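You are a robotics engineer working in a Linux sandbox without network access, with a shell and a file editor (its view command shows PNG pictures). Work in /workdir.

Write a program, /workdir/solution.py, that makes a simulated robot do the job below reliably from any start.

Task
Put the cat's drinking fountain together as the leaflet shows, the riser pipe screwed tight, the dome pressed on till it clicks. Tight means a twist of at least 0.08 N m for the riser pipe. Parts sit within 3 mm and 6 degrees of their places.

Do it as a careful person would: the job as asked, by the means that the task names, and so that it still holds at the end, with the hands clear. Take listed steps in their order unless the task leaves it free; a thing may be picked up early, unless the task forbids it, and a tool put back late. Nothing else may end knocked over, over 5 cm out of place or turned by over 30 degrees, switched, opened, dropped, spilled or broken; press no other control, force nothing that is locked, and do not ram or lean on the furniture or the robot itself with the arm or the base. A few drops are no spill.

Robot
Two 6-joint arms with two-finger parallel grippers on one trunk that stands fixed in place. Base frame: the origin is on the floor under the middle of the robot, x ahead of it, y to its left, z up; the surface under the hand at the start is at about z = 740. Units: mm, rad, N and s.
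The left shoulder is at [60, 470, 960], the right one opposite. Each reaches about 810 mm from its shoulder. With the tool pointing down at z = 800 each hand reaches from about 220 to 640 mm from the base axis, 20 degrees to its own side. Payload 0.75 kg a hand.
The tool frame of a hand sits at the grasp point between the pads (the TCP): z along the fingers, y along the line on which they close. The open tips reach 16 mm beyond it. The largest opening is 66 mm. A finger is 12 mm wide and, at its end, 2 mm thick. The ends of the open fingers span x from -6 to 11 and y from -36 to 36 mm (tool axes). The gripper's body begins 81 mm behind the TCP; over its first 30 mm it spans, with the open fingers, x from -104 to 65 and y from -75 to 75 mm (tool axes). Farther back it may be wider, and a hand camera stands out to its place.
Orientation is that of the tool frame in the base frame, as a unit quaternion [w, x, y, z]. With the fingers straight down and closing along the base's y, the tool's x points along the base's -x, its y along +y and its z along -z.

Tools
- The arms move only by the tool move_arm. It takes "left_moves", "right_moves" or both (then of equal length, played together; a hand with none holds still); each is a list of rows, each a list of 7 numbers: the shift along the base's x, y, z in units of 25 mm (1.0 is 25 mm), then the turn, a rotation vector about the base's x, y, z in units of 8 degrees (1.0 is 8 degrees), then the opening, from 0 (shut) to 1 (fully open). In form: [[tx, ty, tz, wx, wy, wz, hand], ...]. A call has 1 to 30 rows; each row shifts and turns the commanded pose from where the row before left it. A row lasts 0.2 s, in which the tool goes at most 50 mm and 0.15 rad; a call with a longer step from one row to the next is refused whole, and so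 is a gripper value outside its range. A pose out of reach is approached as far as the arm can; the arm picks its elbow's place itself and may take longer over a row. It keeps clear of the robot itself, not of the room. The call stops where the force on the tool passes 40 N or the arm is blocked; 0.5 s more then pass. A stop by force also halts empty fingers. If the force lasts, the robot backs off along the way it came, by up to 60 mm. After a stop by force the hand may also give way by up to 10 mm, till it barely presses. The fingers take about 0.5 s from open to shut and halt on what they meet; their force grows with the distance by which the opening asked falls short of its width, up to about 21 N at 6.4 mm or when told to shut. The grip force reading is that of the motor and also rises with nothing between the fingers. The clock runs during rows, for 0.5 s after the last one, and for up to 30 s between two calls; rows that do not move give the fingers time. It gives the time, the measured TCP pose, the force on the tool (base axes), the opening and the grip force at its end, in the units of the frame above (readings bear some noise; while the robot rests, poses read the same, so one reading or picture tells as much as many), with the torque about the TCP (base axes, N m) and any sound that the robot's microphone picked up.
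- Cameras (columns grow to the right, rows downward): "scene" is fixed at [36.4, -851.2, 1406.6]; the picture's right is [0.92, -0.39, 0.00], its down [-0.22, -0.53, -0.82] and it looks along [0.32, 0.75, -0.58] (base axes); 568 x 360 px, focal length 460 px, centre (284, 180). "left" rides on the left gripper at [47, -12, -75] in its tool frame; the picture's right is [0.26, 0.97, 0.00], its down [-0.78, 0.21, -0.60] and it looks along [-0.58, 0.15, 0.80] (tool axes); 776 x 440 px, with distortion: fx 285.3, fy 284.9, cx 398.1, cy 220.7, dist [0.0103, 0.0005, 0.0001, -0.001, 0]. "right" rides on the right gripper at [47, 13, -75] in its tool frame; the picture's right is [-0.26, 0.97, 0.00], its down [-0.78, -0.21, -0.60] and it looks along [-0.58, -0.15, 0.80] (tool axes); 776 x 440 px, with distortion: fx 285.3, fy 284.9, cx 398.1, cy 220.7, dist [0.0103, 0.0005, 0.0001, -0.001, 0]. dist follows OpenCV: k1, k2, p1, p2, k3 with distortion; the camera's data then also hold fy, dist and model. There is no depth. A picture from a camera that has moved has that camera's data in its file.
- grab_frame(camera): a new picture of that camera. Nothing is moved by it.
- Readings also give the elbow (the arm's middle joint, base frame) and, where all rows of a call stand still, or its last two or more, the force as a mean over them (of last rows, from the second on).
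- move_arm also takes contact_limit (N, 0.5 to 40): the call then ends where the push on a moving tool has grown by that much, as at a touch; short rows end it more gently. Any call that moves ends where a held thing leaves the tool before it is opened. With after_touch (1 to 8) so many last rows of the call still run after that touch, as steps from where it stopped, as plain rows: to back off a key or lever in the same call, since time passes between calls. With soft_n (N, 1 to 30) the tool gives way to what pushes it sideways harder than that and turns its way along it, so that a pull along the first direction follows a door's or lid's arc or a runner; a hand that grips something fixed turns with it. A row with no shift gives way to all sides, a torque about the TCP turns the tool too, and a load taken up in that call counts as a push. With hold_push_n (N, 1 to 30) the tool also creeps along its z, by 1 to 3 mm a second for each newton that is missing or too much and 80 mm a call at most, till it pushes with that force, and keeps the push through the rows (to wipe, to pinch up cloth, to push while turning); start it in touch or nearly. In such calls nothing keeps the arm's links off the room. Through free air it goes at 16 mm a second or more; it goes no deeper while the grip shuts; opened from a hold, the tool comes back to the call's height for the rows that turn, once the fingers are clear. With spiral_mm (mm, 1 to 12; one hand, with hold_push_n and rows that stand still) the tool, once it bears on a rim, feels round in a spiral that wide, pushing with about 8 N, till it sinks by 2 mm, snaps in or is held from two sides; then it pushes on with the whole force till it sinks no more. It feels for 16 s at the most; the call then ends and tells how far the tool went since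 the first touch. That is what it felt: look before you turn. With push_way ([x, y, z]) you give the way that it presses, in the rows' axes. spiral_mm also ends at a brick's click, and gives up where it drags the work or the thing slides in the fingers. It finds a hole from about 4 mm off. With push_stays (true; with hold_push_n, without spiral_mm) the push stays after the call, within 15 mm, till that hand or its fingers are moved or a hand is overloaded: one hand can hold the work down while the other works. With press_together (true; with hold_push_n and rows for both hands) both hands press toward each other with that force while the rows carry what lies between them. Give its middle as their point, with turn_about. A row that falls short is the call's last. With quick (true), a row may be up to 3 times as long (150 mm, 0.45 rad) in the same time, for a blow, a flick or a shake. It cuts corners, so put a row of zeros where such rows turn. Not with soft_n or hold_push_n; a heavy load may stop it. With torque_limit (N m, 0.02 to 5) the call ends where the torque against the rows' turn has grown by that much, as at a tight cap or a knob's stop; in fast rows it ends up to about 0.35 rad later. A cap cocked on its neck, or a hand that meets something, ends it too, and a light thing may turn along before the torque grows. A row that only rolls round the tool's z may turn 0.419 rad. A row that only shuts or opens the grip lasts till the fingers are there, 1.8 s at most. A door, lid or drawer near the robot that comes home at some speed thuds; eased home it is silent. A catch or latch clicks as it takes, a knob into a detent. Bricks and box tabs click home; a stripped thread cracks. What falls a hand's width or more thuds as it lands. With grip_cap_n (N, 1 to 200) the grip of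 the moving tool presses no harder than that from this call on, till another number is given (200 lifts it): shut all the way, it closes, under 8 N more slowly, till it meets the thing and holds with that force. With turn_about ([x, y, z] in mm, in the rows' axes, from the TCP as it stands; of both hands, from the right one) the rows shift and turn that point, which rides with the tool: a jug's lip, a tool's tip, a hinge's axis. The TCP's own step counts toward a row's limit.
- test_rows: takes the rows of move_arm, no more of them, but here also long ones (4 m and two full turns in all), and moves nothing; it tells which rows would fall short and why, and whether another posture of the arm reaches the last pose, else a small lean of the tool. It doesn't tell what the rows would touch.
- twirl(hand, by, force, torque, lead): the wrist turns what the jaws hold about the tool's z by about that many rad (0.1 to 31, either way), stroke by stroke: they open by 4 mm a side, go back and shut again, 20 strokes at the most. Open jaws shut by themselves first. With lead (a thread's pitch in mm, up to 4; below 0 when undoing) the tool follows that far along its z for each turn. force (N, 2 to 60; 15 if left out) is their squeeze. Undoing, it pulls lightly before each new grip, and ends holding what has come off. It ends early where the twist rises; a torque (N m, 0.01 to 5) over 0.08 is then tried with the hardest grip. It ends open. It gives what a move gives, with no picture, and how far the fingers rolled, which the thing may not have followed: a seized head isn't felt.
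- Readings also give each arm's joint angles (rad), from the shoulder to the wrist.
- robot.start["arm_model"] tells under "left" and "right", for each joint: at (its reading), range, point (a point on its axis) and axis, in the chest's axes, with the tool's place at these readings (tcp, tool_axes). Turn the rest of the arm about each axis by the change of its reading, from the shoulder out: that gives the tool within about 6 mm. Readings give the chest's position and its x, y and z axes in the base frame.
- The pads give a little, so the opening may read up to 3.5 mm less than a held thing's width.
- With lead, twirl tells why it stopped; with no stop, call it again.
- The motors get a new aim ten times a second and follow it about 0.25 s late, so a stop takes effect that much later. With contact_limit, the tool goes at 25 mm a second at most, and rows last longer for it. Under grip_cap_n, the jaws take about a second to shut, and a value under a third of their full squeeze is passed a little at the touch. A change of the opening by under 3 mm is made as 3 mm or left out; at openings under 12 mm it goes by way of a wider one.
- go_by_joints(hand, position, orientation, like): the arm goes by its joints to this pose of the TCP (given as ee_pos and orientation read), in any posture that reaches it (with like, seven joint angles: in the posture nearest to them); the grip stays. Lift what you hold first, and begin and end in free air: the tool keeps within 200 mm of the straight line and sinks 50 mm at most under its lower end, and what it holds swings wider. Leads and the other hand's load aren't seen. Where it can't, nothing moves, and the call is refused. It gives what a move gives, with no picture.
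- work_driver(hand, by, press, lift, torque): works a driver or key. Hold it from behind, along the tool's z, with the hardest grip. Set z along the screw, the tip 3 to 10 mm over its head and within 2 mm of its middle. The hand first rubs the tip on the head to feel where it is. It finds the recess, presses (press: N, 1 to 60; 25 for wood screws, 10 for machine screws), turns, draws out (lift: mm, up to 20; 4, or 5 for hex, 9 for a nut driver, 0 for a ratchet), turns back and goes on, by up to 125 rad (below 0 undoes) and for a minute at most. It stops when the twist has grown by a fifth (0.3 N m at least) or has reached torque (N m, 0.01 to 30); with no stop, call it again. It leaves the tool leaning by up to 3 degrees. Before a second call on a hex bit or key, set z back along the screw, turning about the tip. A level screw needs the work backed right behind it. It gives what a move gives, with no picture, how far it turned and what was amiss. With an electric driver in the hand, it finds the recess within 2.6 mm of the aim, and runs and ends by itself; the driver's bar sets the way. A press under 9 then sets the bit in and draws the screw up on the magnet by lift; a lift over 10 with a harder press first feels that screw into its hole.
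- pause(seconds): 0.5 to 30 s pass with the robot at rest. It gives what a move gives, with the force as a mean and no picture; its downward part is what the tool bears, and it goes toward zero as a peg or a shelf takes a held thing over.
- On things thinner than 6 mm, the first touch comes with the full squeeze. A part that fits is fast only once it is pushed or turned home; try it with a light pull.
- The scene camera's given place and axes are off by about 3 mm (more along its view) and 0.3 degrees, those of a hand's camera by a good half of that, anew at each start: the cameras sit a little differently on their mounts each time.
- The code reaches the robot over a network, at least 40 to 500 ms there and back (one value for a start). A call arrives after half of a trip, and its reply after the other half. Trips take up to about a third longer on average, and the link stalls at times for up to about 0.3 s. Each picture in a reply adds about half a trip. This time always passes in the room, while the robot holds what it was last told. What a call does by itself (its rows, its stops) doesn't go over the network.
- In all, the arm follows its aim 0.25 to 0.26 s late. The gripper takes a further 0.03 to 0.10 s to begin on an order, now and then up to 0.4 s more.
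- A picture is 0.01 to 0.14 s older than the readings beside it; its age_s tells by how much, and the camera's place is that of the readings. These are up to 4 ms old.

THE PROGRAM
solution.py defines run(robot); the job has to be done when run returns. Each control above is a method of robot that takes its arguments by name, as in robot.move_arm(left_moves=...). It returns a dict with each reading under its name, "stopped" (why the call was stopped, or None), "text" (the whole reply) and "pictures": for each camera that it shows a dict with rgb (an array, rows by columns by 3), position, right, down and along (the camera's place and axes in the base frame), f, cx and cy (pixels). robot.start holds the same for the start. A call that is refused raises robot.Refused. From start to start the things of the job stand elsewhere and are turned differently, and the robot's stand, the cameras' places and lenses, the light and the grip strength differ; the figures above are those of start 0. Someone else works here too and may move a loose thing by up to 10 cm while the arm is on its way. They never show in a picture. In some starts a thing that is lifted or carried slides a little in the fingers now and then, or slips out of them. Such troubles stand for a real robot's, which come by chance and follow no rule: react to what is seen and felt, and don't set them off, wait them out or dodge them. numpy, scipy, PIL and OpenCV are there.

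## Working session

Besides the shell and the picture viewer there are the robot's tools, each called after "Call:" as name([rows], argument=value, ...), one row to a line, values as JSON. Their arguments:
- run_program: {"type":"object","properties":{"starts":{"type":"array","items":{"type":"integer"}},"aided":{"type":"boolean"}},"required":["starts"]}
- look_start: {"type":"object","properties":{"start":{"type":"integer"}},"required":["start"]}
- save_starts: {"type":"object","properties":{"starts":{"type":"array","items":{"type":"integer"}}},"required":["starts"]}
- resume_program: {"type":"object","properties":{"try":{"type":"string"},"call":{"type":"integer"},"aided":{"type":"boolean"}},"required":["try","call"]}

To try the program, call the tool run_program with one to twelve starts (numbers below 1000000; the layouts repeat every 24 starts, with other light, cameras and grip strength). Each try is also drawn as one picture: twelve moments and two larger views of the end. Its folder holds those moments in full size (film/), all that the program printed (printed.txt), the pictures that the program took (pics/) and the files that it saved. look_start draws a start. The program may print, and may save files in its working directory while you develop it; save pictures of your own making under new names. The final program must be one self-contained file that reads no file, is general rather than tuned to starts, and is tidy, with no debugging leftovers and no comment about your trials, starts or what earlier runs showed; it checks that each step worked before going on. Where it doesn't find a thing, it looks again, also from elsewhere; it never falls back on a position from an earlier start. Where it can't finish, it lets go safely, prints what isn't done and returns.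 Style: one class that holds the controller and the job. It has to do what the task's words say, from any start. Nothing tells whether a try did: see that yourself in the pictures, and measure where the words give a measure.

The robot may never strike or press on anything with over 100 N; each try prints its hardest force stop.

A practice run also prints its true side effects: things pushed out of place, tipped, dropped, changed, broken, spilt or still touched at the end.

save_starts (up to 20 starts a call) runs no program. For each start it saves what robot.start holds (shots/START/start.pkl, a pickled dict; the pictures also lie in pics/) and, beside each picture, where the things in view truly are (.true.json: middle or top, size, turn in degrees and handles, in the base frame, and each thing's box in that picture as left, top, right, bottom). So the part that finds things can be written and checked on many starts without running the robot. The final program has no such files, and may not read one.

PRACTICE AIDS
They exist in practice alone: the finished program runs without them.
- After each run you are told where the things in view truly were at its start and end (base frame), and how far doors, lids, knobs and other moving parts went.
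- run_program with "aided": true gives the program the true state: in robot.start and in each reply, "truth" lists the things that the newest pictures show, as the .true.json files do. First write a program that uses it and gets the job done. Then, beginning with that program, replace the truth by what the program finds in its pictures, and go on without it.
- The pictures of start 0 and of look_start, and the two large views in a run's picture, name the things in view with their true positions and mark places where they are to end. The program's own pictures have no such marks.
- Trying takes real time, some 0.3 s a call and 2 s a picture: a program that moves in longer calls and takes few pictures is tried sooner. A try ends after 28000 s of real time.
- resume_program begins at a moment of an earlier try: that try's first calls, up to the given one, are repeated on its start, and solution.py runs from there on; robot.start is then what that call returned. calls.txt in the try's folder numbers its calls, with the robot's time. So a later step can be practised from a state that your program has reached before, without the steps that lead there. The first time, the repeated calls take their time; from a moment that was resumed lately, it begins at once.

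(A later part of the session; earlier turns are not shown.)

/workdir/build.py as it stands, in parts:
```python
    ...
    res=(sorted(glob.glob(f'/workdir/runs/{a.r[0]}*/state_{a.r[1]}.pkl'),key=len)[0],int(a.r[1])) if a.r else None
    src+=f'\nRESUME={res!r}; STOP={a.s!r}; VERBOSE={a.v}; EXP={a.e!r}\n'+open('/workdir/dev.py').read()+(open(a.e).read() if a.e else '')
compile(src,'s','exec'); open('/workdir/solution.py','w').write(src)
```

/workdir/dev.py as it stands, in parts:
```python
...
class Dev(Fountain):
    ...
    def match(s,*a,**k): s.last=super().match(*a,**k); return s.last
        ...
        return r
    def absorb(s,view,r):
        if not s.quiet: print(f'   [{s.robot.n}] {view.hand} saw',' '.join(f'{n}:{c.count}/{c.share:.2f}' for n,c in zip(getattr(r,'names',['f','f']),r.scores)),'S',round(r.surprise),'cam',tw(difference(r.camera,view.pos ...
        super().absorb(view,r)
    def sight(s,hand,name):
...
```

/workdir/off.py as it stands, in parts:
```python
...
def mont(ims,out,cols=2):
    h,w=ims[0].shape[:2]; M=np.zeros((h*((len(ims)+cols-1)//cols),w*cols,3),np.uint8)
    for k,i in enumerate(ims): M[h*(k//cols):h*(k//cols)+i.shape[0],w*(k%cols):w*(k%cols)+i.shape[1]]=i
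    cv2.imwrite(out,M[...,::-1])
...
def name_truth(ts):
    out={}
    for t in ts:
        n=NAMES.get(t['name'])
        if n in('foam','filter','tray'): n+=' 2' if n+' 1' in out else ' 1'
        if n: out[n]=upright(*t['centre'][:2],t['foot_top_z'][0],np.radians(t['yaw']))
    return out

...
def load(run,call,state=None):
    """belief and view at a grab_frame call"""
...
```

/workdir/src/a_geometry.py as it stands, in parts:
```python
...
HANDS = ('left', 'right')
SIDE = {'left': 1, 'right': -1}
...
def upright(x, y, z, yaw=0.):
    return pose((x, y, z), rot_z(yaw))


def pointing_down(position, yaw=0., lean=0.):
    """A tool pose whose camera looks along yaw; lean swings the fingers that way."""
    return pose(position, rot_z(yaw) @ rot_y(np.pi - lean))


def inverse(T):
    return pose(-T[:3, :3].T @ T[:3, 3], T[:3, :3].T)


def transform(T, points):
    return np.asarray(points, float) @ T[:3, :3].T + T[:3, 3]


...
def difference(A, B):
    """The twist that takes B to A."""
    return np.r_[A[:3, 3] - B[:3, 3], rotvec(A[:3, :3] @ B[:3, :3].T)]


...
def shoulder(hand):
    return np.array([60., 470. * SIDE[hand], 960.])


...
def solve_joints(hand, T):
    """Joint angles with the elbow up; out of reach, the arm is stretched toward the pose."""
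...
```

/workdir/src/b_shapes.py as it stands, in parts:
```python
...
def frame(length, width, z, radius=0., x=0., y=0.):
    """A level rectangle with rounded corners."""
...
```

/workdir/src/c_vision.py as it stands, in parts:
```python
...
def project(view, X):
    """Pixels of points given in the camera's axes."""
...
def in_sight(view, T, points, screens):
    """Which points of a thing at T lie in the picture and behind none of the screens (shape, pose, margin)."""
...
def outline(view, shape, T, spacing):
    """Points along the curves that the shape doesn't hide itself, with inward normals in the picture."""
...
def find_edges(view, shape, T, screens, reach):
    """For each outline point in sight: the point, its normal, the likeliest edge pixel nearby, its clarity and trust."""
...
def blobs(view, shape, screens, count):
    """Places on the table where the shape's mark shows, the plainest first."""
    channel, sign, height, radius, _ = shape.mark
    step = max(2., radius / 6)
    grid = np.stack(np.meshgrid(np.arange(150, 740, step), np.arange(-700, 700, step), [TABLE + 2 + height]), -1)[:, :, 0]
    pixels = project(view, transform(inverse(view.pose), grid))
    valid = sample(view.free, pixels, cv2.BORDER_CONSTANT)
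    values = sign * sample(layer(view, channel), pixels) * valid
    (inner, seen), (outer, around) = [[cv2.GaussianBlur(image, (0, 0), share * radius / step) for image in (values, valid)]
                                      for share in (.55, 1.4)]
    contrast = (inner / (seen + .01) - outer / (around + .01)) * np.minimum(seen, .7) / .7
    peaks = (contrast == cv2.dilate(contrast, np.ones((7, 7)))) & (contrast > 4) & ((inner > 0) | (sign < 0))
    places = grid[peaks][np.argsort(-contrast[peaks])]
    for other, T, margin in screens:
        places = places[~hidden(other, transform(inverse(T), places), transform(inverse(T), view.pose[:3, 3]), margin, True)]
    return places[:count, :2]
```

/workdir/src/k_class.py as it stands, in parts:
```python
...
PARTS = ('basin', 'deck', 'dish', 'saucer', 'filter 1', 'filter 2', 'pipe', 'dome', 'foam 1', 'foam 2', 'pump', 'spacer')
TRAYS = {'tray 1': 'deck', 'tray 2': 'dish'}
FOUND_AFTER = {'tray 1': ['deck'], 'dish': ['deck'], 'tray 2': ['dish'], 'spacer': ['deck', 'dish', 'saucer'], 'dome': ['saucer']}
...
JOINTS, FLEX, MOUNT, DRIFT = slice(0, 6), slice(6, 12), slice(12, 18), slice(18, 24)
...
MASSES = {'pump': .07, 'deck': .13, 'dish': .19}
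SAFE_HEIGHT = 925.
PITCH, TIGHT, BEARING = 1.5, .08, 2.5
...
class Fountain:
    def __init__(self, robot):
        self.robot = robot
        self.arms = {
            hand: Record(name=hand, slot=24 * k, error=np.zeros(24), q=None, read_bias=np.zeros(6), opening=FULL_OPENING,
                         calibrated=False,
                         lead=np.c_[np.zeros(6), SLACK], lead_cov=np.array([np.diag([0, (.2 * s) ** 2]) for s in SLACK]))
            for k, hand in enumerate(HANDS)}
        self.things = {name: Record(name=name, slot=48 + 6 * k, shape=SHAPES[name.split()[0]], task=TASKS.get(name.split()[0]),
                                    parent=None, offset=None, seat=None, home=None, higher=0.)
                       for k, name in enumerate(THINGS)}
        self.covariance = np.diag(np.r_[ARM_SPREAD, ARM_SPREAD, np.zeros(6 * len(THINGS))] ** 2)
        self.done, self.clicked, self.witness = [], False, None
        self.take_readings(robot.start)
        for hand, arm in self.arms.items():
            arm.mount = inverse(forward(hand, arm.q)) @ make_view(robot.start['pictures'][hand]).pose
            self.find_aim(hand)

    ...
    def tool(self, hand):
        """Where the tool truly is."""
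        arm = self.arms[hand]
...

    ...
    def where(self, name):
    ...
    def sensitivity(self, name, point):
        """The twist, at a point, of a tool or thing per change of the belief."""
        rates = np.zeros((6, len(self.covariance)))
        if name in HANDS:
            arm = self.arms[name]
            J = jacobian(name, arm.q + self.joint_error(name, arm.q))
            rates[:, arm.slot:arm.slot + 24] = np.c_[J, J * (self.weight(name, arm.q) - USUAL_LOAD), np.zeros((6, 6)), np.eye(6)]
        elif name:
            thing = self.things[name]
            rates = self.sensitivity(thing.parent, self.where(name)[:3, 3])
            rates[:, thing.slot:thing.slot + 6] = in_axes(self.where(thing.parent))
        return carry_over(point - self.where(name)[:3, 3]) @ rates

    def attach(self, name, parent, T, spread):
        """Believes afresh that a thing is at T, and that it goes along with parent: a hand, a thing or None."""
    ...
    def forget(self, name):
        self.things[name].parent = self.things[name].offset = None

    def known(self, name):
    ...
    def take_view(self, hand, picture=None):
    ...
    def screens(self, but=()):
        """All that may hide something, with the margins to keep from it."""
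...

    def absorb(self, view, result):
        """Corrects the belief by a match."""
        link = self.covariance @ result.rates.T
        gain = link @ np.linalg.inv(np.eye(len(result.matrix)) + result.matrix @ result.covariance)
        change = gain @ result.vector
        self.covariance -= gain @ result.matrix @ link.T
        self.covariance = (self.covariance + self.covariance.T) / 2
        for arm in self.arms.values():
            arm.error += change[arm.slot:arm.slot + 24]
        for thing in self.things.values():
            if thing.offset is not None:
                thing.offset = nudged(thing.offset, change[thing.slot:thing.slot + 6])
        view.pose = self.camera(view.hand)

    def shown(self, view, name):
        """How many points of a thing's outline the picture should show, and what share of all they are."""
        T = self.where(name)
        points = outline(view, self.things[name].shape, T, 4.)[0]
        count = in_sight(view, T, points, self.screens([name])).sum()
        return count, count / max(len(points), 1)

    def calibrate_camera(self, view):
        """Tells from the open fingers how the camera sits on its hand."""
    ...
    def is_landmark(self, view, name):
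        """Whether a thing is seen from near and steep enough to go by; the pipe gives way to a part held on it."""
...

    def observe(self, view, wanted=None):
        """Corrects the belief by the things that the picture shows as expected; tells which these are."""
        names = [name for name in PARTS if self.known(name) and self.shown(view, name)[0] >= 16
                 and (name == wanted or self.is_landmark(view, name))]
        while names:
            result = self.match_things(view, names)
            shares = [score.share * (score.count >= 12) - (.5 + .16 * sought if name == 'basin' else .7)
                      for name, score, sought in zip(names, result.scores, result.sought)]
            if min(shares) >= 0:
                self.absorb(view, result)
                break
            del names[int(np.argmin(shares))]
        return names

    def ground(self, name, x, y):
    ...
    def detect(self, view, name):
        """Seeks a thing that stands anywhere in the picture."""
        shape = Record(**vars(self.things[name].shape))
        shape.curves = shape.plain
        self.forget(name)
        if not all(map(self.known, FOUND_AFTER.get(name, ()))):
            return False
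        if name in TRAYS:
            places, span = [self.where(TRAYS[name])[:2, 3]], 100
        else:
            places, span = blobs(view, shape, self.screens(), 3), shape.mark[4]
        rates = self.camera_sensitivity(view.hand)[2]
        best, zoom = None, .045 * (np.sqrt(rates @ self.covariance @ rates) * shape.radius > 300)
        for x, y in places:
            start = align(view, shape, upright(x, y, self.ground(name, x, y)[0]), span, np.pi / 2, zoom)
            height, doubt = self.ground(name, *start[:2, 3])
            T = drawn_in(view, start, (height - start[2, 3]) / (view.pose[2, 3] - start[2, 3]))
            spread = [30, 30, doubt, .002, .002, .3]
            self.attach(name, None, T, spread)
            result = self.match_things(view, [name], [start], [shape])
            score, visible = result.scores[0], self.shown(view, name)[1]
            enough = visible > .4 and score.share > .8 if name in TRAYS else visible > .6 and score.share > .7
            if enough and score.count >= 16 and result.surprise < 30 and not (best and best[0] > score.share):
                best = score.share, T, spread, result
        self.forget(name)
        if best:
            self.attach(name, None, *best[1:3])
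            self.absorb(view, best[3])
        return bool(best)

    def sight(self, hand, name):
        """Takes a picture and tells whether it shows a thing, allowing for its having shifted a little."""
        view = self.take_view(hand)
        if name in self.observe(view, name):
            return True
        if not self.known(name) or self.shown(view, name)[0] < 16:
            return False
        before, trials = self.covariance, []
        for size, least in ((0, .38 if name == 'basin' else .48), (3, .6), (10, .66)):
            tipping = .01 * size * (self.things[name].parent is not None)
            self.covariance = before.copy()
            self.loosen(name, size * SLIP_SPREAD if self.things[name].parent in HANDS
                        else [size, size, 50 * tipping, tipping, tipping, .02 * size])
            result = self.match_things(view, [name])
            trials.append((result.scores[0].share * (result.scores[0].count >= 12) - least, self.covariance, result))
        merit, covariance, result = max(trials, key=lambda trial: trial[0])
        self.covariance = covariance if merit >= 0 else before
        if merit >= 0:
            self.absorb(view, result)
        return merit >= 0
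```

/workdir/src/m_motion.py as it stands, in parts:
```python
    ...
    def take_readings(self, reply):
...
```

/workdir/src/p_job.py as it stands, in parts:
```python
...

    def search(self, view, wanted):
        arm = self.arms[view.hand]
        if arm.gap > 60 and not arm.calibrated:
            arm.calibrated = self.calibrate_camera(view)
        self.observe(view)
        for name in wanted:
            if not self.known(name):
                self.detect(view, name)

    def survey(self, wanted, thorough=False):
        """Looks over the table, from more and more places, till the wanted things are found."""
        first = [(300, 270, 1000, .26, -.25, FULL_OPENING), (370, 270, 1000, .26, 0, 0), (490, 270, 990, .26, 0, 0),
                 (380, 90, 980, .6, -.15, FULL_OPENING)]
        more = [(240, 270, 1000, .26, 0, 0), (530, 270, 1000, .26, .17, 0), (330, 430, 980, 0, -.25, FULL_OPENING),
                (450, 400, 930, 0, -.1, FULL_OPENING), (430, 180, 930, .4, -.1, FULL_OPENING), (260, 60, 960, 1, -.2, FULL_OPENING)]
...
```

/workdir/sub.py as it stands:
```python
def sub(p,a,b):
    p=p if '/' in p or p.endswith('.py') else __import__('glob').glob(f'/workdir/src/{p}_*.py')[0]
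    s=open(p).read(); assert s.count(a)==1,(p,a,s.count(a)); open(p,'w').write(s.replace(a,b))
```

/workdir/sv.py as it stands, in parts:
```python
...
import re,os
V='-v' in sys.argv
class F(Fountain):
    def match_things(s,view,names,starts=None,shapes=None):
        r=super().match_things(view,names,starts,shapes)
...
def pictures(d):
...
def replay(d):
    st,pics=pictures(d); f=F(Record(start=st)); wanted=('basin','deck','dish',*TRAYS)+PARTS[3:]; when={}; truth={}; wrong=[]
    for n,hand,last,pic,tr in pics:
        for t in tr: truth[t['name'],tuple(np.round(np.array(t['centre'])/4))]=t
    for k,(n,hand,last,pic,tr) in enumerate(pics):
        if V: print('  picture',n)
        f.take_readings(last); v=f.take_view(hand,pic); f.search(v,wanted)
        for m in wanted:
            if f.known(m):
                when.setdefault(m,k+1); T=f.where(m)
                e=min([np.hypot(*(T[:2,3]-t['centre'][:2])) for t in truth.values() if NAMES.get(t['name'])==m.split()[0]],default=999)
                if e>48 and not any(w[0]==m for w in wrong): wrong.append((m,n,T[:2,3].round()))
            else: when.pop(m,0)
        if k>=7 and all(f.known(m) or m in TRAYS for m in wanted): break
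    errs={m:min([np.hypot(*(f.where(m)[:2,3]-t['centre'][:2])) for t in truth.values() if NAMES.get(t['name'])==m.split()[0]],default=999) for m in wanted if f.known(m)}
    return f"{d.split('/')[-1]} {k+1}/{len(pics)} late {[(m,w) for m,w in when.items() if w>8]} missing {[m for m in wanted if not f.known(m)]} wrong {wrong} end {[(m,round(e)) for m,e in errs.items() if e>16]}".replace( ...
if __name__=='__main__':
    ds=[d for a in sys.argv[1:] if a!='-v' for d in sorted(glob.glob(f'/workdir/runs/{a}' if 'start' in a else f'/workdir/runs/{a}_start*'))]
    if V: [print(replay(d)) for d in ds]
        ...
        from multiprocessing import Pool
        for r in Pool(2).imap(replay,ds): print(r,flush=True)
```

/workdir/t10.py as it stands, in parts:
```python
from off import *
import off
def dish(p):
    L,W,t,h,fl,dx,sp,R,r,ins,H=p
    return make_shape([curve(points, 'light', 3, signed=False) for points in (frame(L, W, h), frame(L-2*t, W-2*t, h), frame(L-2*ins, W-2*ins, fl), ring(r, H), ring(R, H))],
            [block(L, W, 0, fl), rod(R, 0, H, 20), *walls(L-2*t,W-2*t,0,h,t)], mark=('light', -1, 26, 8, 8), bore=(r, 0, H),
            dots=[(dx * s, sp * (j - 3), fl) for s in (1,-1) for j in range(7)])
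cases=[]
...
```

```bash
cd /workdir && cp -r src old/src_037 && cat > /tmp/ed.py <<'E'
import sys; sys.path.insert(0,'/workdir')
from sub import sub
sub('c','''    """Places on the table where the shape's mark shows, the plainest first."""''','''    """Places on the table and within reach where the shape's mark shows, the plainest first."""''')
sub('c','''    places = grid[peaks][np.argsort(-contrast[peaks])]
''','''    peaks &= np.minimum(*[np.linalg.norm(grid - shoulder(hand), axis=2) for hand in HANDS]) < 750
    places = grid[peaks][np.argsort(-contrast[peaks])]
''')
sub('k','parent=None, offset=None, seat=None, home=None, higher=0.)','parent=None, offset=None, clarity=0., seat=None, home=None, higher=0.)')
sub('k','self.done, self.clicked, self.witness = [], False, None','self.done, self.seen, self.clicked, self.witness = [], [], False, None')
sub('k','''        self.things[name].parent = self.things[name].offset = None
''','''        thing = self.things[name]
        thing.parent, thing.offset, thing.clarity = None, None, 0.
''')
sub('k','''    def shown(self, view, name):
        """How many points of a thing's outline the picture should show, and what share of all they are."""
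        T = self.where(name)
        points = outline(view, self.things[name].shape, T, 4.)[0]
        count = in_sight(view, T, points, self.screens([name])).sum()
''','''    def shown(self, view, name, but=()):
        """How many points of a thing's outline the picture should show, and what share of all they are."""
        T = self.where(name)
        points = outline(view, self.things[name].shape, T, 4.)[0]
        count = in_sight(view, T, points, self.screens([name, *but])).sum()
''')
sub('k','''            del names[int(np.argmin(shares))]
        return names''','''            del names[int(np.argmin(shares))]
        self.seen = names
        return names''')
sub('k','''        """Seeks a thing that stands anywhere in the picture."""
        shape = Record(**vars(self.things[name].shape))
        shape.curves = shape.plain
        self.forget(name)
        if not all(map(self.known, FOUND_AFTER.get(name, ()))):
            return False
''','''        """Seeks a thing that stands anywhere in the picture; an earlier sighting that was clearer stands."""
        if not all(map(self.known, FOUND_AFTER.get(name, ()))):
            return
        thing = self.things[name]
        shape = Record(**{**vars(thing.shape), 'curves': thing.shape.plain})
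        earlier, thing.offset = (thing.offset, self.covariance.copy()), None
''')
sub('k','''            score, visible = result.scores[0], self.shown(view, name)[1]
''','''            score, visible = result.scores[0], self.shown(view, name, self.done)[1]
            clarity = (score.share - .6) * np.sqrt(score.count)
''')
sub('k','''result.surprise < 30 and not (best and best[0] > score.share):
                best = score.share, T, spread, result
        self.forget(name)
        if best:
            self.attach(name, None, *best[1:3])
            self.absorb(view, best[3])
        return bool(best)
''','''result.surprise < 30 and clarity > thing.clarity:
                thing.clarity, best = clarity, (T, spread, result)
        thing.offset, self.covariance = earlier
        if best:
            self.attach(name, None, *best[:2])
            self.absorb(view, best[2])
''')
sub('p','''    def search(self, view, wanted):
        arm = self.arms[view.hand]
        if arm.gap > 60 and not arm.calibrated:
            arm.calibrated = self.calibrate_camera(view)
        self.observe(view)
        for name in wanted:
            if not self.known(name):
                self.detect(view, name)
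''','''    def search(self, view, wanted):
        """Seeks the wanted things in a picture; a sighting stays in doubt till a second picture bears it out."""
        arm = self.arms[view.hand]
        if arm.gap > 60 and not arm.calibrated:
            arm.calibrated = self.calibrate_camera(view)
        for name in self.observe(view):
            self.things[name].clarity = np.inf
        doubtful = [name for name in wanted if self.things[name].clarity < np.inf]
        for name in doubtful:
            if self.known(name) and self.shown(view, name)[1] > .8 and self.is_landmark(view, name):
                self.forget(name)
        for name in sorted(doubtful, key=self.known):
            self.detect(view, name)
''')
sub('p','''                self.observe(view)
                self.detect(view, name)
        raise''','''                self.search(view, [name])
        raise''')
sub('p','''                view = self.take_view(hand)
                self.forget(name)
                self.search(view, [name])''','''                self.forget(name)
                self.search(self.take_view(hand), [name])''')
E
python /tmp/ed.py && OMP_NUM_THREADS=1 timeout 570 python sv.py 037 035 036
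```

```text
037_start37 8/8 missing ['tray 2', 'foam 1']
037_start38 9/9 late [('foam 2', 9)] end [('tray 1', 23)]
037_start39 9/9 late [('foam 2', 9)] missing ['tray 2']
037_start40 8/8 end [('tray 1', 45)]
037_start41 9/9 late [('foam 2', 9)]
037_start42 8/8 missing ['tray 2', 'foam 2'] end [('basin', 26), ('dish', 24), ('saucer', 21), ('pipe', 19), ('dome', 19), ('spacer', 21)]
037_start43 8/8
037_start44 15/15 late [('tray 2', 14), ('spacer', 15)] end [('tray 2', 23)]
037_start45 8/8
037_start46 8/8
037_start47 8/8 missing ['tray 1', 'tray 2', 'pipe'] wrong [('dish', 12, array([ 643., -249.]))] end [('basin', 18), ('dish', 22), ('saucer', 21), ('dome', 25), ('spacer', 22)]
037_start58 8/8 missing ['tray 1', 'tray 2']
035_start10 8/8 end [('tray 1', 20), ('tray 2', 17)]
035_start15 8/8
035_start23 8/20 missing ['tray 2'] wrong [('dish', 12, array([ 640., -244.]))] end [('dish', 27)]
035_start24 8/8 end [('tray 1', 25)]
035_start26 8/8 missing ['tray 2']
035_start27 8/17 missing ['tray 2'] end [('tray 1', 38)]
035_start28 8/8
035_start29 8/8 wrong [('dish', 12, array([ 642., -288.])), ('tray 2', 18, array([ 656., -306.]))] end [('tray 1', 46), ('tray 2', 122)]
035_start30 8/8 missing ['tray 1']
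035_start31 9/9 late [('foam 2', 9)] missing ['tray 1']
035_start32 8/8 missing ['tray 1'] end [('tray 2', 17)]
035_start33 17/17 late [('pipe', 17)] wrong [('foam 2', 18, array([ 436., -405.]))]
036_start10 8/8 end [('tray 1', 20), ('tray 2', 17)]
036_start26 8/8
036_start28 8/8
036_start34 9/20 late [('foam 2', 9)] missing ['tray 1']
036_start35 8/9
036_start36 8/8 missing ['tray 1']
```

```bash
cd /workdir && (OMP_NUM_THREADS=1 python sv.py -v 037_start47 | grep -E "picture|pipe|dish|spacer" | cut -c1-200 | sed -n 5,40p > /tmp/o1 & OMP_NUM_THREADS=1 python sv.py -v 035_start33 | grep -E "picture|pipe|foam" | cut -c1-200 | head -40 > /tmp/o2; wait); cat /tmp/o1 /tmp/o2; python - <<'E'
import cv2,numpy as np
ims=[cv2.imread(f'/workdir/runs/{d}/ov/{n:03d}.jpg') for d,n in (('037_start47',12),('037_start47',14),('037_start47',16),('037_start47',18),('035_start33',14),('035_start33',18))]
cv2.imwrite('/workdir/pics/a.png',np.vstack([np.hstack(ims[k:k+2]) for k in range(0,len(ims),2)]))
E
```

```text
  picture 9
  picture 12
        cand ['dish'] [ 645.1 -245.2] 138 0.71 22 1.0
        cand ['pipe'] [ 457.3 -285.8] 41 0.78 0 1.0
        cand ['pipe'] [ 457.4 -285.9] 41 0.78 0 1.0
        cand ['spacer'] [ 518.4 -259.7] 28 0.93 0 1.0
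  picture 14
        try [('basin', 61, 0.61), ('saucer', 23, 0.91), ('pipe', 20, 0.25), ('dome', 36, 0.92)] 8
  picture 16
        try [('basin', 129, 0.74), ('dish', 180, 0.71), ('saucer', 72, 0.93), ('dome', 38, 0.92), ('spacer', 59, 0.81)] 86
        cand ['pipe'] [ 445.8 -297.9] 12 0.75 0 0.43
  picture 18
        try [('basin', 208, 0.49), ('dish', 96, 0.4), ('saucer', 66, 0.12), ('pipe', 49, 0.33), ('dome', 17, 0.41), ('spacer', 44, 0.34)] 46
        try [('basin', 208, 0.48), ('dish', 97, 0.42), ('pipe', 49, 0.43), ('dome', 19, 0.47), ('spacer', 44, 0.3)] 42
        try [('basin', 210, 0.46), ('dish', 98, 0.47), ('pipe', 49, 0.41), ('dome', 22, 0.23)] 50
        try [('basin', 210, 0.45), ('dish', 98, 0.52), ('pipe', 49, 0.39)] 52
        try [('basin', 210, 0.46), ('dish', 98, 0.51)] 45
        cand ['pipe'] [ 443.9 -286.8] 44 0.43 0 1.0
037_start47 8/8 missing ['tray 1', 'tray 2', 'pipe'] wrong [('dish', 12, array([ 643., -249.]))] end [('basin', 18), ('dish', 22), ('saucer', 21), ('dome', 25), ('spacer', 22)]
  picture 3
  picture 5
        cand ['foam 1'] [315.7 166.3] 10 1.0 0 0.48
        cand ['foam 1'] [416.6 101.4] 23 0.96 0 1.0
        cand ['foam 2'] [316.3 166.2] 10 1.0 0 0.43
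  picture 7
  picture 9
        try [('deck', 71, 0.89), ('filter 1', 97, 0.93), ('filter 2', 94, 0.91), ('foam 1', 24, 0.96), ('pump', 65, 0.97)] 4
        cand ['foam 2'] [318.6 166.4] 12 1.0 0 0.5
        cand ['foam 2'] [ 720.9 -155.9] 14 0.43 1 1.0
        cand ['foam 2'] [718.7 516.1] 6 0.5 1 0.54
  picture 12
        cand ['foam 2'] [ 276.  -669.4] 7 0.57 0 0.47
  picture 14
        cand ['pipe'] [ 451.2 -389.3] 42 0.64 1 1.0
        cand ['pipe'] [ 451.2 -389.3] 42 0.64 1 1.0
        cand ['foam 2'] [443.8 110.9] 9 1.0 0 0.53
        cand ['foam 2'] [ 481.  -414.7] 22 0.64 0 1.0
  picture 16
        cand ['foam 2'] [ 442.9 -403.1] 13 0.92 0 0.58
        cand ['foam 2'] [ 555.6 -688.9] 8 0.5 3 0.56
  picture 18
        cand ['foam 2'] [ 435.8 -405.4] 18 0.78 0 1.0
  picture 21
        cand ['pipe'] [309.6 172.7] 17 0.82 0 0.53
        cand ['foam 2'] [317.7 167.3] 17 1.0 0 0.82
  picture 23
  picture 25
        try [('deck', 27, 0.81), ('foam 2', 21, 0.95)] 2
  picture 27
  picture 29
        try [('basin', 20, 0.6), ('deck', 237, 0.91), ('filter 1', 131, 1.0), ('filter 2', 135, 0.9), ('foam 1', 23, 1.0), ('pump', 74, 0.99)] 1
  picture 31
        try [('basin', 143, 0.78), ('deck', 139, 0.88), ('filter 1', 80, 0.99), ('filter 2', 84, 1.0), ('foam 2', 26, 0.96)] 7
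  picture 34
  picture 36
  picture 38
        cand ['pipe'] [ 424.6 -393. ] 39 0.85 0 1.0
035_start33 17/17 late [('pipe', 17)] wrong [('foam 2', 18, array([ 436., -405.]))]
```

View /workdir/pics/a.png

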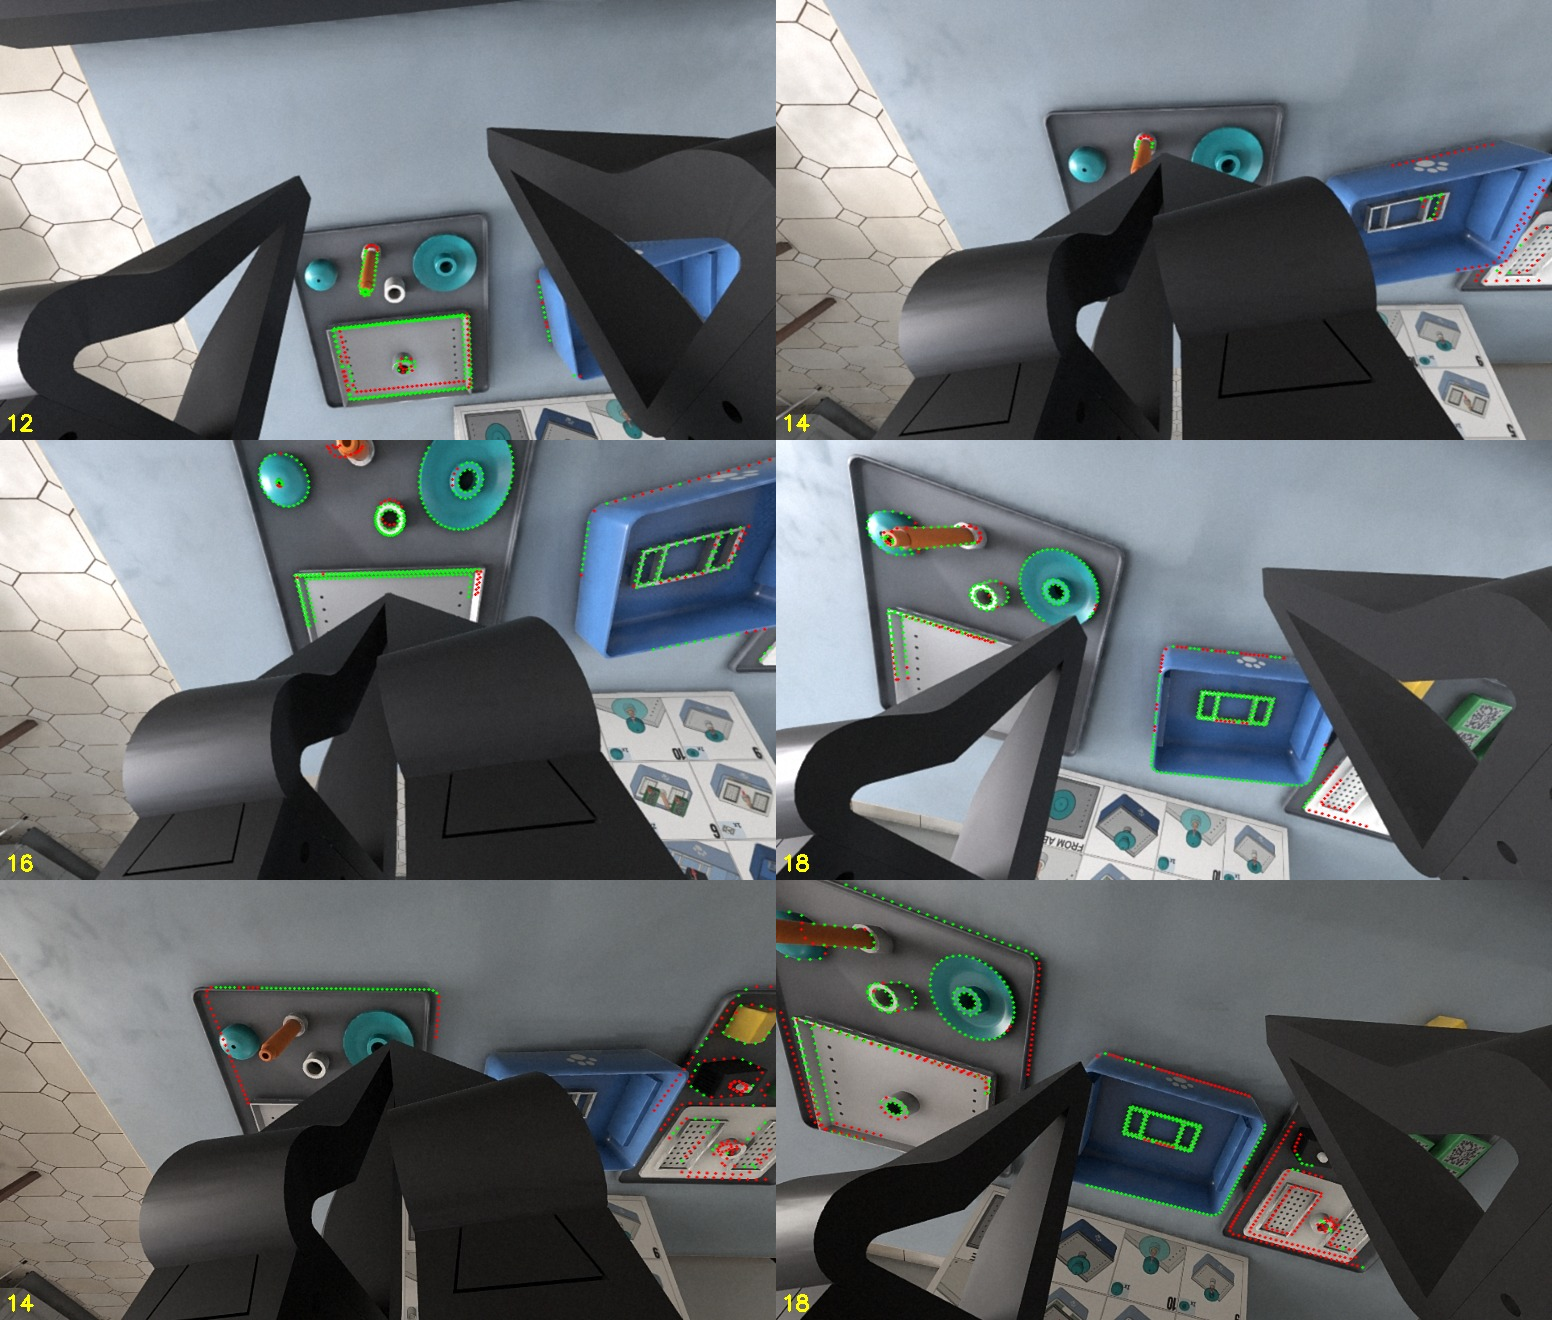

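```bash
cd /workdir && cat > /tmp/ed.py <<'E'
import sys; sys.path.insert(0,'/workdir')
from sub import sub
sub('k','''    def absorb(self, view, result):
        """Corrects the belief by a match."""
        link = self.covariance @ result.rates.T
        gain = link @ np.linalg.inv(np.eye(len(result.matrix)) + result.matrix @ result.covariance)
''','''    def absorb(self, view, result, weight=1.):
        """Corrects the belief by a match."""
        link = self.covariance @ result.rates.T
        gain = weight * link @ np.linalg.inv(np.eye(len(result.matrix)) + weight * result.matrix @ result.covariance)
''')
sub('k','def observe(self, view, wanted=None):','def observe(self, view, wanted=None, weight=1.):')
sub('k','''            if min(shares) >= 0:
                self.absorb(view, result)''','''            if min(shares) >= 0:
                self.absorb(view, result, weight)''')
sub('k','self.absorb(view, best[2])','self.absorb(view, best[2], FIRST_WEIGHT)')
sub('k','SAFE_HEIGHT = 925.','FIRST_WEIGHT, FAR_WEIGHT = .03, .1     # what a first sighting, and a later one from afar, count for\nSAFE_HEIGHT = 925.')
sub('p','for name in self.observe(view):','for name in self.observe(view, weight=FAR_WEIGHT):')
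sub('/workdir/dev.py','def absorb(s,view,r):','def absorb(s,view,r,*a):')
sub('/workdir/dev.py','super().absorb(view,r)','super().absorb(view,r,*a)')
sub('/workdir/sv.py','''    return f"{d.split('/')[-1]} {k+1}/{len(pics)} late''','''    import off
    end=pickle.load(open(max(glob.glob(d+'/state_*.pkl'),key=lambda s:int(s.split('_')[-1][:-4])),'rb')); cal=[]
    for h in HANDS:
        a=f.arms[h]; a.q=solve_joints(h,pointing_down((400,100*SIDE[h],850),-.5*SIDE[h])); a.error[DRIFT]=0; T=f.tool(h); R=f.sensitivity(h,T[:3,3])[2:5]; C=R@f.covariance@R.T
        a.error=end['arms'][h].error.copy(); a.error[DRIFT]=0; e=difference(T,f.tool(h))[2:5]; cal.append((abs(e[0]),np.degrees(np.hypot(*e[1:])),np.sqrt(e@np.linalg.solve(C,e))))
    return cal,sum(not f.known(m) for m in PARTS),sum(not f.known(m) for m in TRAYS),f"{d.split('/')[-1]} {k+1}/{len(pics)} cal {np.array(cal).ravel()} late''')
sub('/workdir/sv.py','''        for r in Pool(2).imap(replay,ds): print(r,flush=True)''','''        R=Pool(2).map(replay,ds)
        if not os.environ.get('Q'): [print(r[-1]) for r in R]
        C=np.array([r[0] for r in R]).reshape(-1,3); print('cal z, tilt, sigmas: median',np.median(C,0).round(2).tolist(),'max',C.max(0).round(2).tolist(),'missing',sum(r[1] for r in R),'trays',sum(r[2] for r in R))''')
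sub('/workdir/sv.py',"V='-v' in sys.argv","V='-v' in sys.argv\nimport off\nif os.environ.get('X'): exec(os.environ['X'],off.__dict__)")
E
python /tmp/ed.py && OMP_NUM_THREADS=1 timeout 570 python sv.py 037 035 036
```

```text
037_start37 8/8 cal [0.8 0.3 1.4 1.3 0.5 2.5] missing ['tray 2']
037_start38 9/9 cal [1.9 0.2 1.8 1.  0.5 2.2] late [('foam 2', 9)] end [('tray 1', 23)]
037_start39 8/9 cal [1.3 0.1 1.1 0.1 0.1 0.6] missing ['tray 2']
037_start40 8/8 cal [1.5 0.2 1.3 0.4 0.1 0.6] missing ['tray 1']
037_start41 8/9 cal [0.7 0.2 1.4 0.1 0.1 0.4]
037_start42 8/8 cal [0.5 0.1 0.9 1.1 0.1 1.4] missing ['tray 2', 'foam 2']
037_start43 8/8 cal [1.2 0.2 0.9 0.1 0.1 0.7] end [('tray 1', 26)]
037_start44 15/15 cal [0.7 0.1 1.1 1.  0.2 1. ] late [('tray 2', 14), ('spacer', 15)] end [('tray 2', 22)]
037_start45 8/8 cal [0.8 0.2 0.9 1.2 0.2 1.4]
037_start46 8/8 cal [0.6 0.1 0.7 0.8 0.6 3.1] missing ['tray 1']
037_start47 8/8 cal [1.5 0.1 1.1 1.8 1.  4.1] missing ['tray 2']
037_start58 8/8 cal [1.3 0.2 1.4 1.9 0.5 2.7] missing ['tray 1']
035_start10 8/8 cal [0.9 0.3 1.3 1.2 0.1 1.1] end [('tray 1', 17)]
035_start15 8/8 cal [0.  0.2 0.6 0.7 0.1 0.8] missing ['tray 2']
035_start23 8/20 cal [1.8 0.3 1.5 0.9 0.6 2.8]
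035_start24 8/8 cal [1.7 0.1 1.5 1.7 0.3 2.1] end [('tray 1', 25)]
035_start26 8/8 cal [1.4 0.1 0.9 1.4 0.4 2. ] missing ['tray 2']
035_start27 8/17 cal [1.  0.2 1.2 0.2 1.  3.3] missing ['tray 2'] end [('tray 1', 36)]
035_start28 8/8 cal [0.5 0.2 0.8 0.4 0.1 0.5]
035_start29 8/8 cal [1.3 0.  1.1 1.8 0.7 3.2] missing ['tray 2']
035_start30 8/8 cal [1.1 0.  0.9 0.3 0.2 0.6]
035_start31 9/9 cal [1.5 0.3 1.6 0.6 0.2 1.1] late [('foam 2', 9)] missing ['tray 1']
035_start32 8/8 cal [0.9 0.1 0.9 0.  0.  0.2] missing ['tray 1']
035_start33 9/17 cal [2.  0.1 1.6 2.2 0.3 2.1] late [('foam 2', 9)]
036_start10 8/8 cal [1.2 0.4 1.7 3.4 0.5 3.5] missing ['tray 2'] end [('tray 1', 19)]
036_start26 8/8 cal [1.1 0.1 0.8 1.4 0.4 2.3]
036_start28 8/8 cal [0.4 0.2 0.9 0.9 0.3 1.2]
036_start34 9/20 cal [ 9.3  1.6 10.7  0.6  0.3  1.4] late [('foam 2', 9)] missing ['tray 1']
036_start35 8/9 cal [0.6 0.3 1.  2.4 0.3 3. ] missing ['tray 2']
036_start36 8/8 cal [2.1 0.2 1.6 1.1 0.  1.2] missing ['tray 1']
cal z, tilt, sigmas: median [1.08, 0.21, 1.23] max [9.28, 1.59, 10.73] missing 1 trays 17
```

```bash
cd /workdir && Q=1 X="FIRST_WEIGHT=1;FAR_WEIGHT=1" OMP_NUM_THREADS=1 timeout 570 python sv.py 037 035 036
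```

```text
cal z, tilt, sigmas: median [0.86, 0.23, 1.52] max [8.98, 3.87, 13.57] missing 3 trays 15
```

```bash
cd /workdir && cat > t21.py <<'E'
from sv import *
import off
ims=[]
class G(Fountain):
    def match_things(s,view,names,starts=None,shapes=None):
        r=super().match_things(view,names,starts,shapes)
        if starts is not None and names[0]==WANT:
            vis=s.shown(view,names[0])[1]; print('  ',names,r.poses[0][:2,3],r.scores[0].count,round(float(r.scores[0].share),2),round(r.surprise),round(vis,2))
            if vis>.5:
                im=view.rgb.astype(np.uint8).copy(); cam=view.pose; view.pose=r.camera
                P,n,m,w,_=find_edges(view,shapes[0],r.poses[0],s.screens(names),2.5); uv=project(view,transform(inverse(view.pose)@r.poses[0],P)); view.pose=cam
                for u,mm,ww in zip(uv,m,w): cv2.circle(im,tuple(np.round(u*8).astype(int)),7,(0,255,0) if ww>.2 and np.linalg.norm(u-mm)<1.2 else (255,0,0),-1,cv2.LINE_AA,3)
                cur.append((vis,im))
        return r
for d,WANT in (('037_start37','tray 2'),('037_start40','tray 1'),('037_start46','tray 1'),('037_start47','tray 2'),('037_start58','tray 1'),('035_start32','tray 1')):
    print(d); cur=[]
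    st,pics=pictures('/workdir/runs/'+d); f=G(Record(start=st))
    for n,hand,last,pic,tr in pics[:8]:
        f.take_readings(last); f.search(f.take_view(hand,pic),('basin','deck','dish',*TRAYS)+PARTS[3:])
    if cur: ims.append(max(cur,key=lambda c:c[0])[1])
mont(ims,'pics/a.png')
E
OMP_NUM_THREADS=1 python t21.py
```

```text
037_start37
   ['tray 2'] [ 594.2 -234.8] 42 0.86 0 0.35
   ['tray 2'] [ 576.  -221.4] 107 0.7 0 0.72
   ['tray 2'] [ 574.7 -219.3] 64 0.89 0 0.38
   ['tray 2'] [ 603.8 -220.8] 101 0.42 0 0.51
   ['tray 2'] [ 574.7 -214.3] 126 0.72 0 0.75
037_start40
   ['tray 1'] [529.6 291.2] 133 0.77 0 0.82
   ['tray 1'] [506.2 300. ] 108 0.38 0 0.57
   ['tray 1'] [605.9 297.6] 90 0.61 0 0.44
   ['tray 1'] [525.8 300.6] 85 0.73 0 0.52
   ['tray 1'] [688.1 181.7] 10 0.7 0 0.11
   ['tray 1'] [570.1 335.3] 32 0.72 0 0.41
   ['tray 1'] [515.7 213.5] 23 0.17 0 0.25
   ['tray 1'] [550.7 310.5] 32 0.69 0 0.3
037_start46
   ['tray 1'] [530.7 181.3] 111 0.86 0 0.7
   ['tray 1'] [527.4 186.9] 68 0.88 0 0.41
   ['tray 1'] [615.2  79.9] 63 0.16 0 0.31
   ['tray 1'] [513.3 154.2] 135 0.54 0 0.72
   ['tray 1'] [602.   57.1] 16 0.25 0 0.12
   ['tray 1'] [541.6 171.3] 25 0.64 0 0.24
   ['tray 1'] [557.9 214.8] 8 1.0 0 0.08
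   ['tray 1'] [553.1 184.8] 66 0.65 0 0.45
037_start47
   ['tray 2'] [ 562.3 -268.5] 111 0.69 0 0.7
   ['tray 2'] [ 534.3 -256.9] 89 0.69 0 0.48
   ['tray 2'] [ 686.3 -262.9] 73 0.74 0 0.16
   ['tray 2'] [ 522.5 -259.6] 142 0.44 0 0.8
037_start58
   ['tray 1'] [525.4 202.2] 122 0.71 0 0.76
   ['tray 1'] [503.9 201.8] 96 0.49 0 0.53
   ['tray 1'] [605.8 209. ] 72 0.39 0 0.35
   ['tray 1'] [518.1 200.5] 150 0.77 0 0.82
   ['tray 1'] [649.7 115.1] 18 0.28 0 0.19
   ['tray 1'] [520.1 198.5] 30 0.97 0 0.29
   ['tray 1'] [545.3 277.7] 26 0.77 0 0.29
   ['tray 1'] [545.3 224.5] 51 0.9 0 0.4
035_start32
   ['tray 1'] [522.9 190.2] 120 0.8 0 0.75
   ['tray 1'] [522.6 199.3] 84 0.8 0 0.46
   ['tray 1'] [576.5 198.3] 85 0.25 0 0.28
   ['tray 1'] [520.7 193.5] 153 0.61 0 0.81
   ['tray 1'] [636.5  93.6] 20 0.6 0 0.22
   ['tray 1'] [505.3 212.7] 19 0.84 0 0.21
   ['tray 1'] [516.   93.9] 13 0.38 0 0.21
   ['tray 1'] [548.1 225.7] 55 0.78 0 0.42
```

View /workdir/pics/a.png

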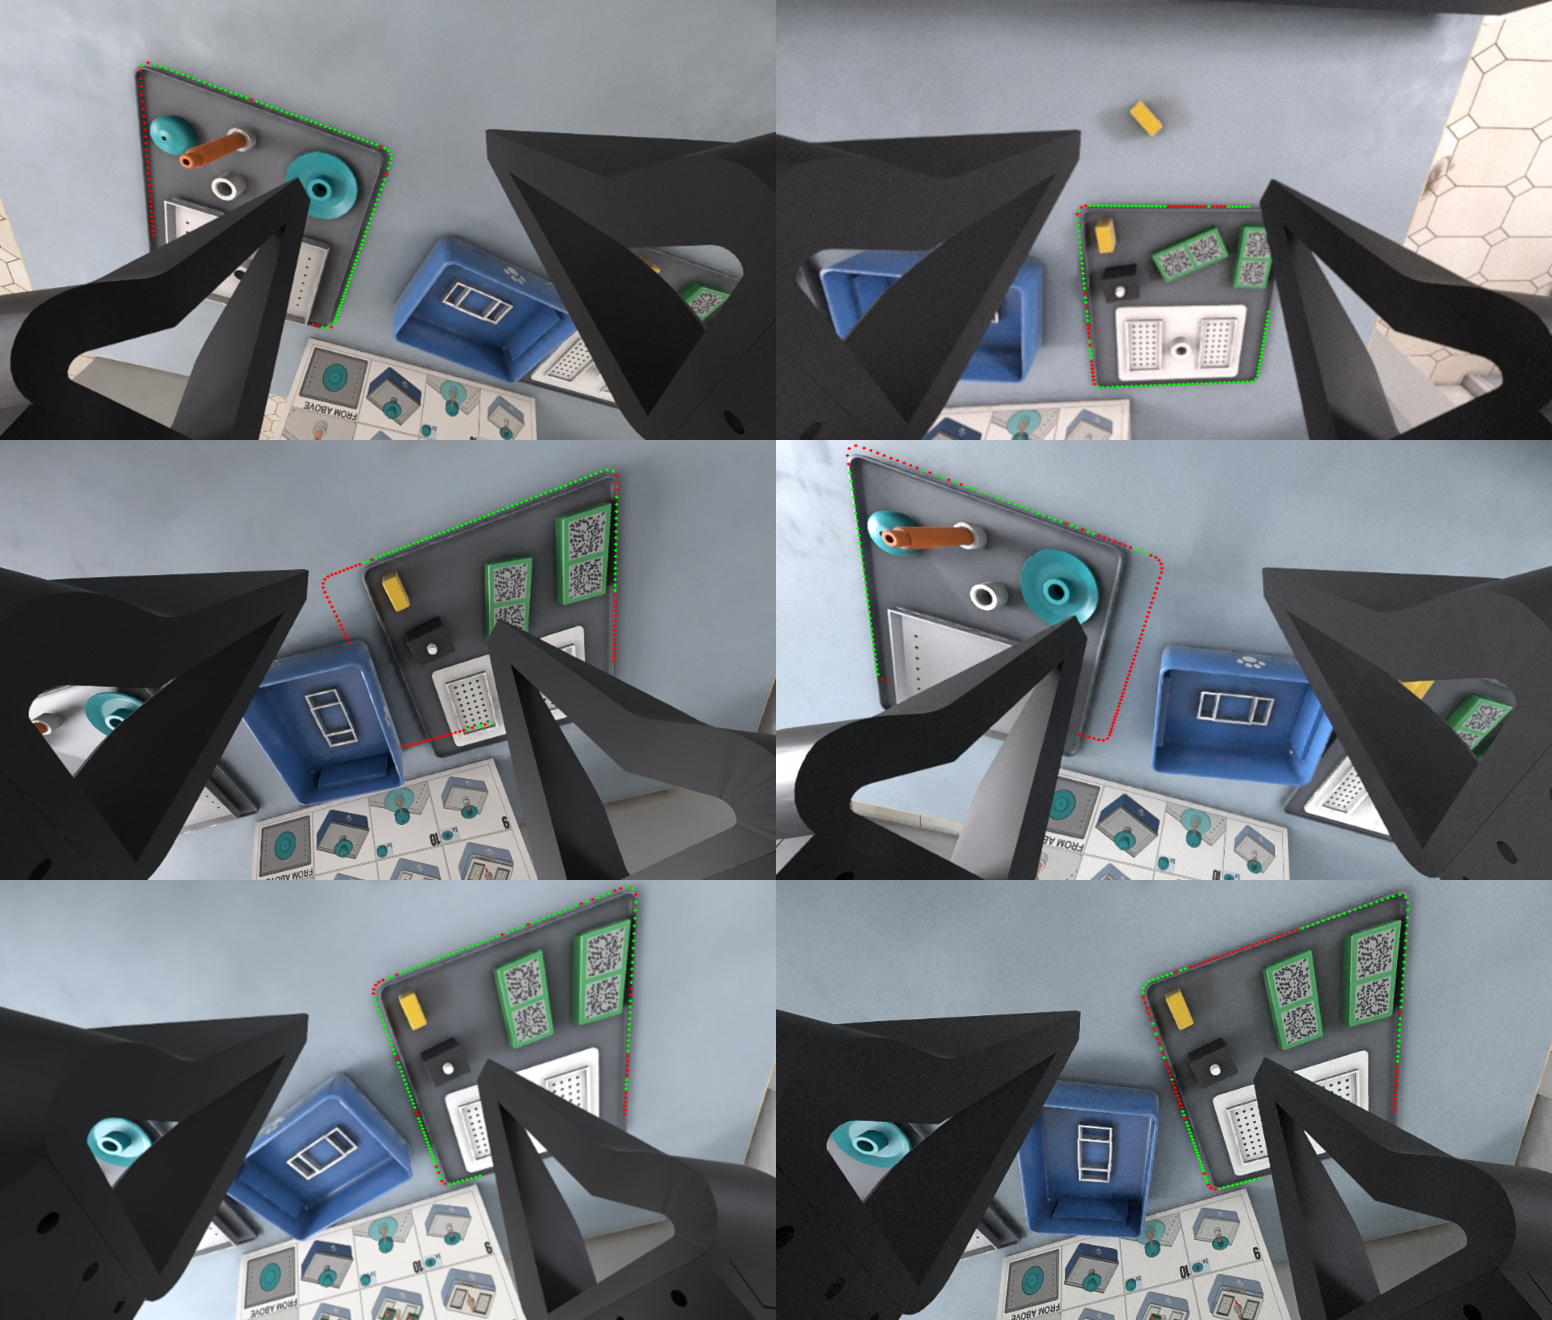

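```bash
cd /workdir && cat > t22.py <<'E'
from off import *
ims=[]
for run,c in (('037_start40',9),('037_start46',18)):
    f,v=load(run,c); f.observe(v)
    for t in f.truth:
        if 'tray' in t['name']: print(t)
    # gauge: use the offset of the believed deck/dish from the truth
    tr=name_truth(f.truth); n='deck' if c==9 else 'saucer'; off_=f.where(n)[:3,3]-tr[n][:3,3]; print(off_)
    t=[t for t in f.truth if t['name']==('filter tray' if c==9 else 'dish tray')][0]; T=upright(t['centre'][0]+off_[0],t['centre'][1]+off_[1],740,np.radians(t['yaw']))
    im=cv2.resize(v.rgb.astype(np.uint8),None,fx=3,fy=3,interpolation=cv2.INTER_CUBIC)
    for z,col in ((0,(255,0,0)),(11,(0,255,0))):
        P=frame(300,260,z,12); P=np.vstack([(1-s)*P+s*np.roll(P,1,0) for s in np.arange(12)/12])
        uv=project(v,transform(inverse(v.pose)@T,P))
        for u in uv: cv2.circle(im,tuple(np.round(((u+.5)*3-.5)*8).astype(int)),12,col,-1,cv2.LINE_AA,3)
    x0=900 if c==9 else 150
    ims.append(im[:1000,x0:x0+1100])
mont(ims,'pics/a.png')
E
OMP_NUM_THREADS=1 python t22.py
```

```text
{'name': 'filter tray', 'centre': [535.0, 307.0, 745.0], 'size': [260.0, 300.0, 11.0], 'yaw': -90.0, 'tilt': 0, 'foot_top_z': [740.0, 751.0]}
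{'name': 'dish tray', 'centre': [543.0, -288.0, 749.0], 'size': [260.0, 300.0, 19.0], 'yaw': -93.0, 'tilt': 0, 'foot_top_z': [740.0, 759.0]}
[-8.8 -5.5 -0.2]
{'name': 'filter tray', 'centre': [535.0, 175.0, 745.0], 'size': [260.0, 300.0, 11.0], 'yaw': -90.0, 'tilt': 0, 'foot_top_z': [740.0, 751.0]}
{'name': 'dish tray', 'centre': [540.0, -389.0, 749.0], 'size': [260.0, 300.0, 19.0], 'yaw': -92.0, 'tilt': 0, 'foot_top_z': [740.0, 759.0]}
[-3.9 -3.9 -0.1]
```

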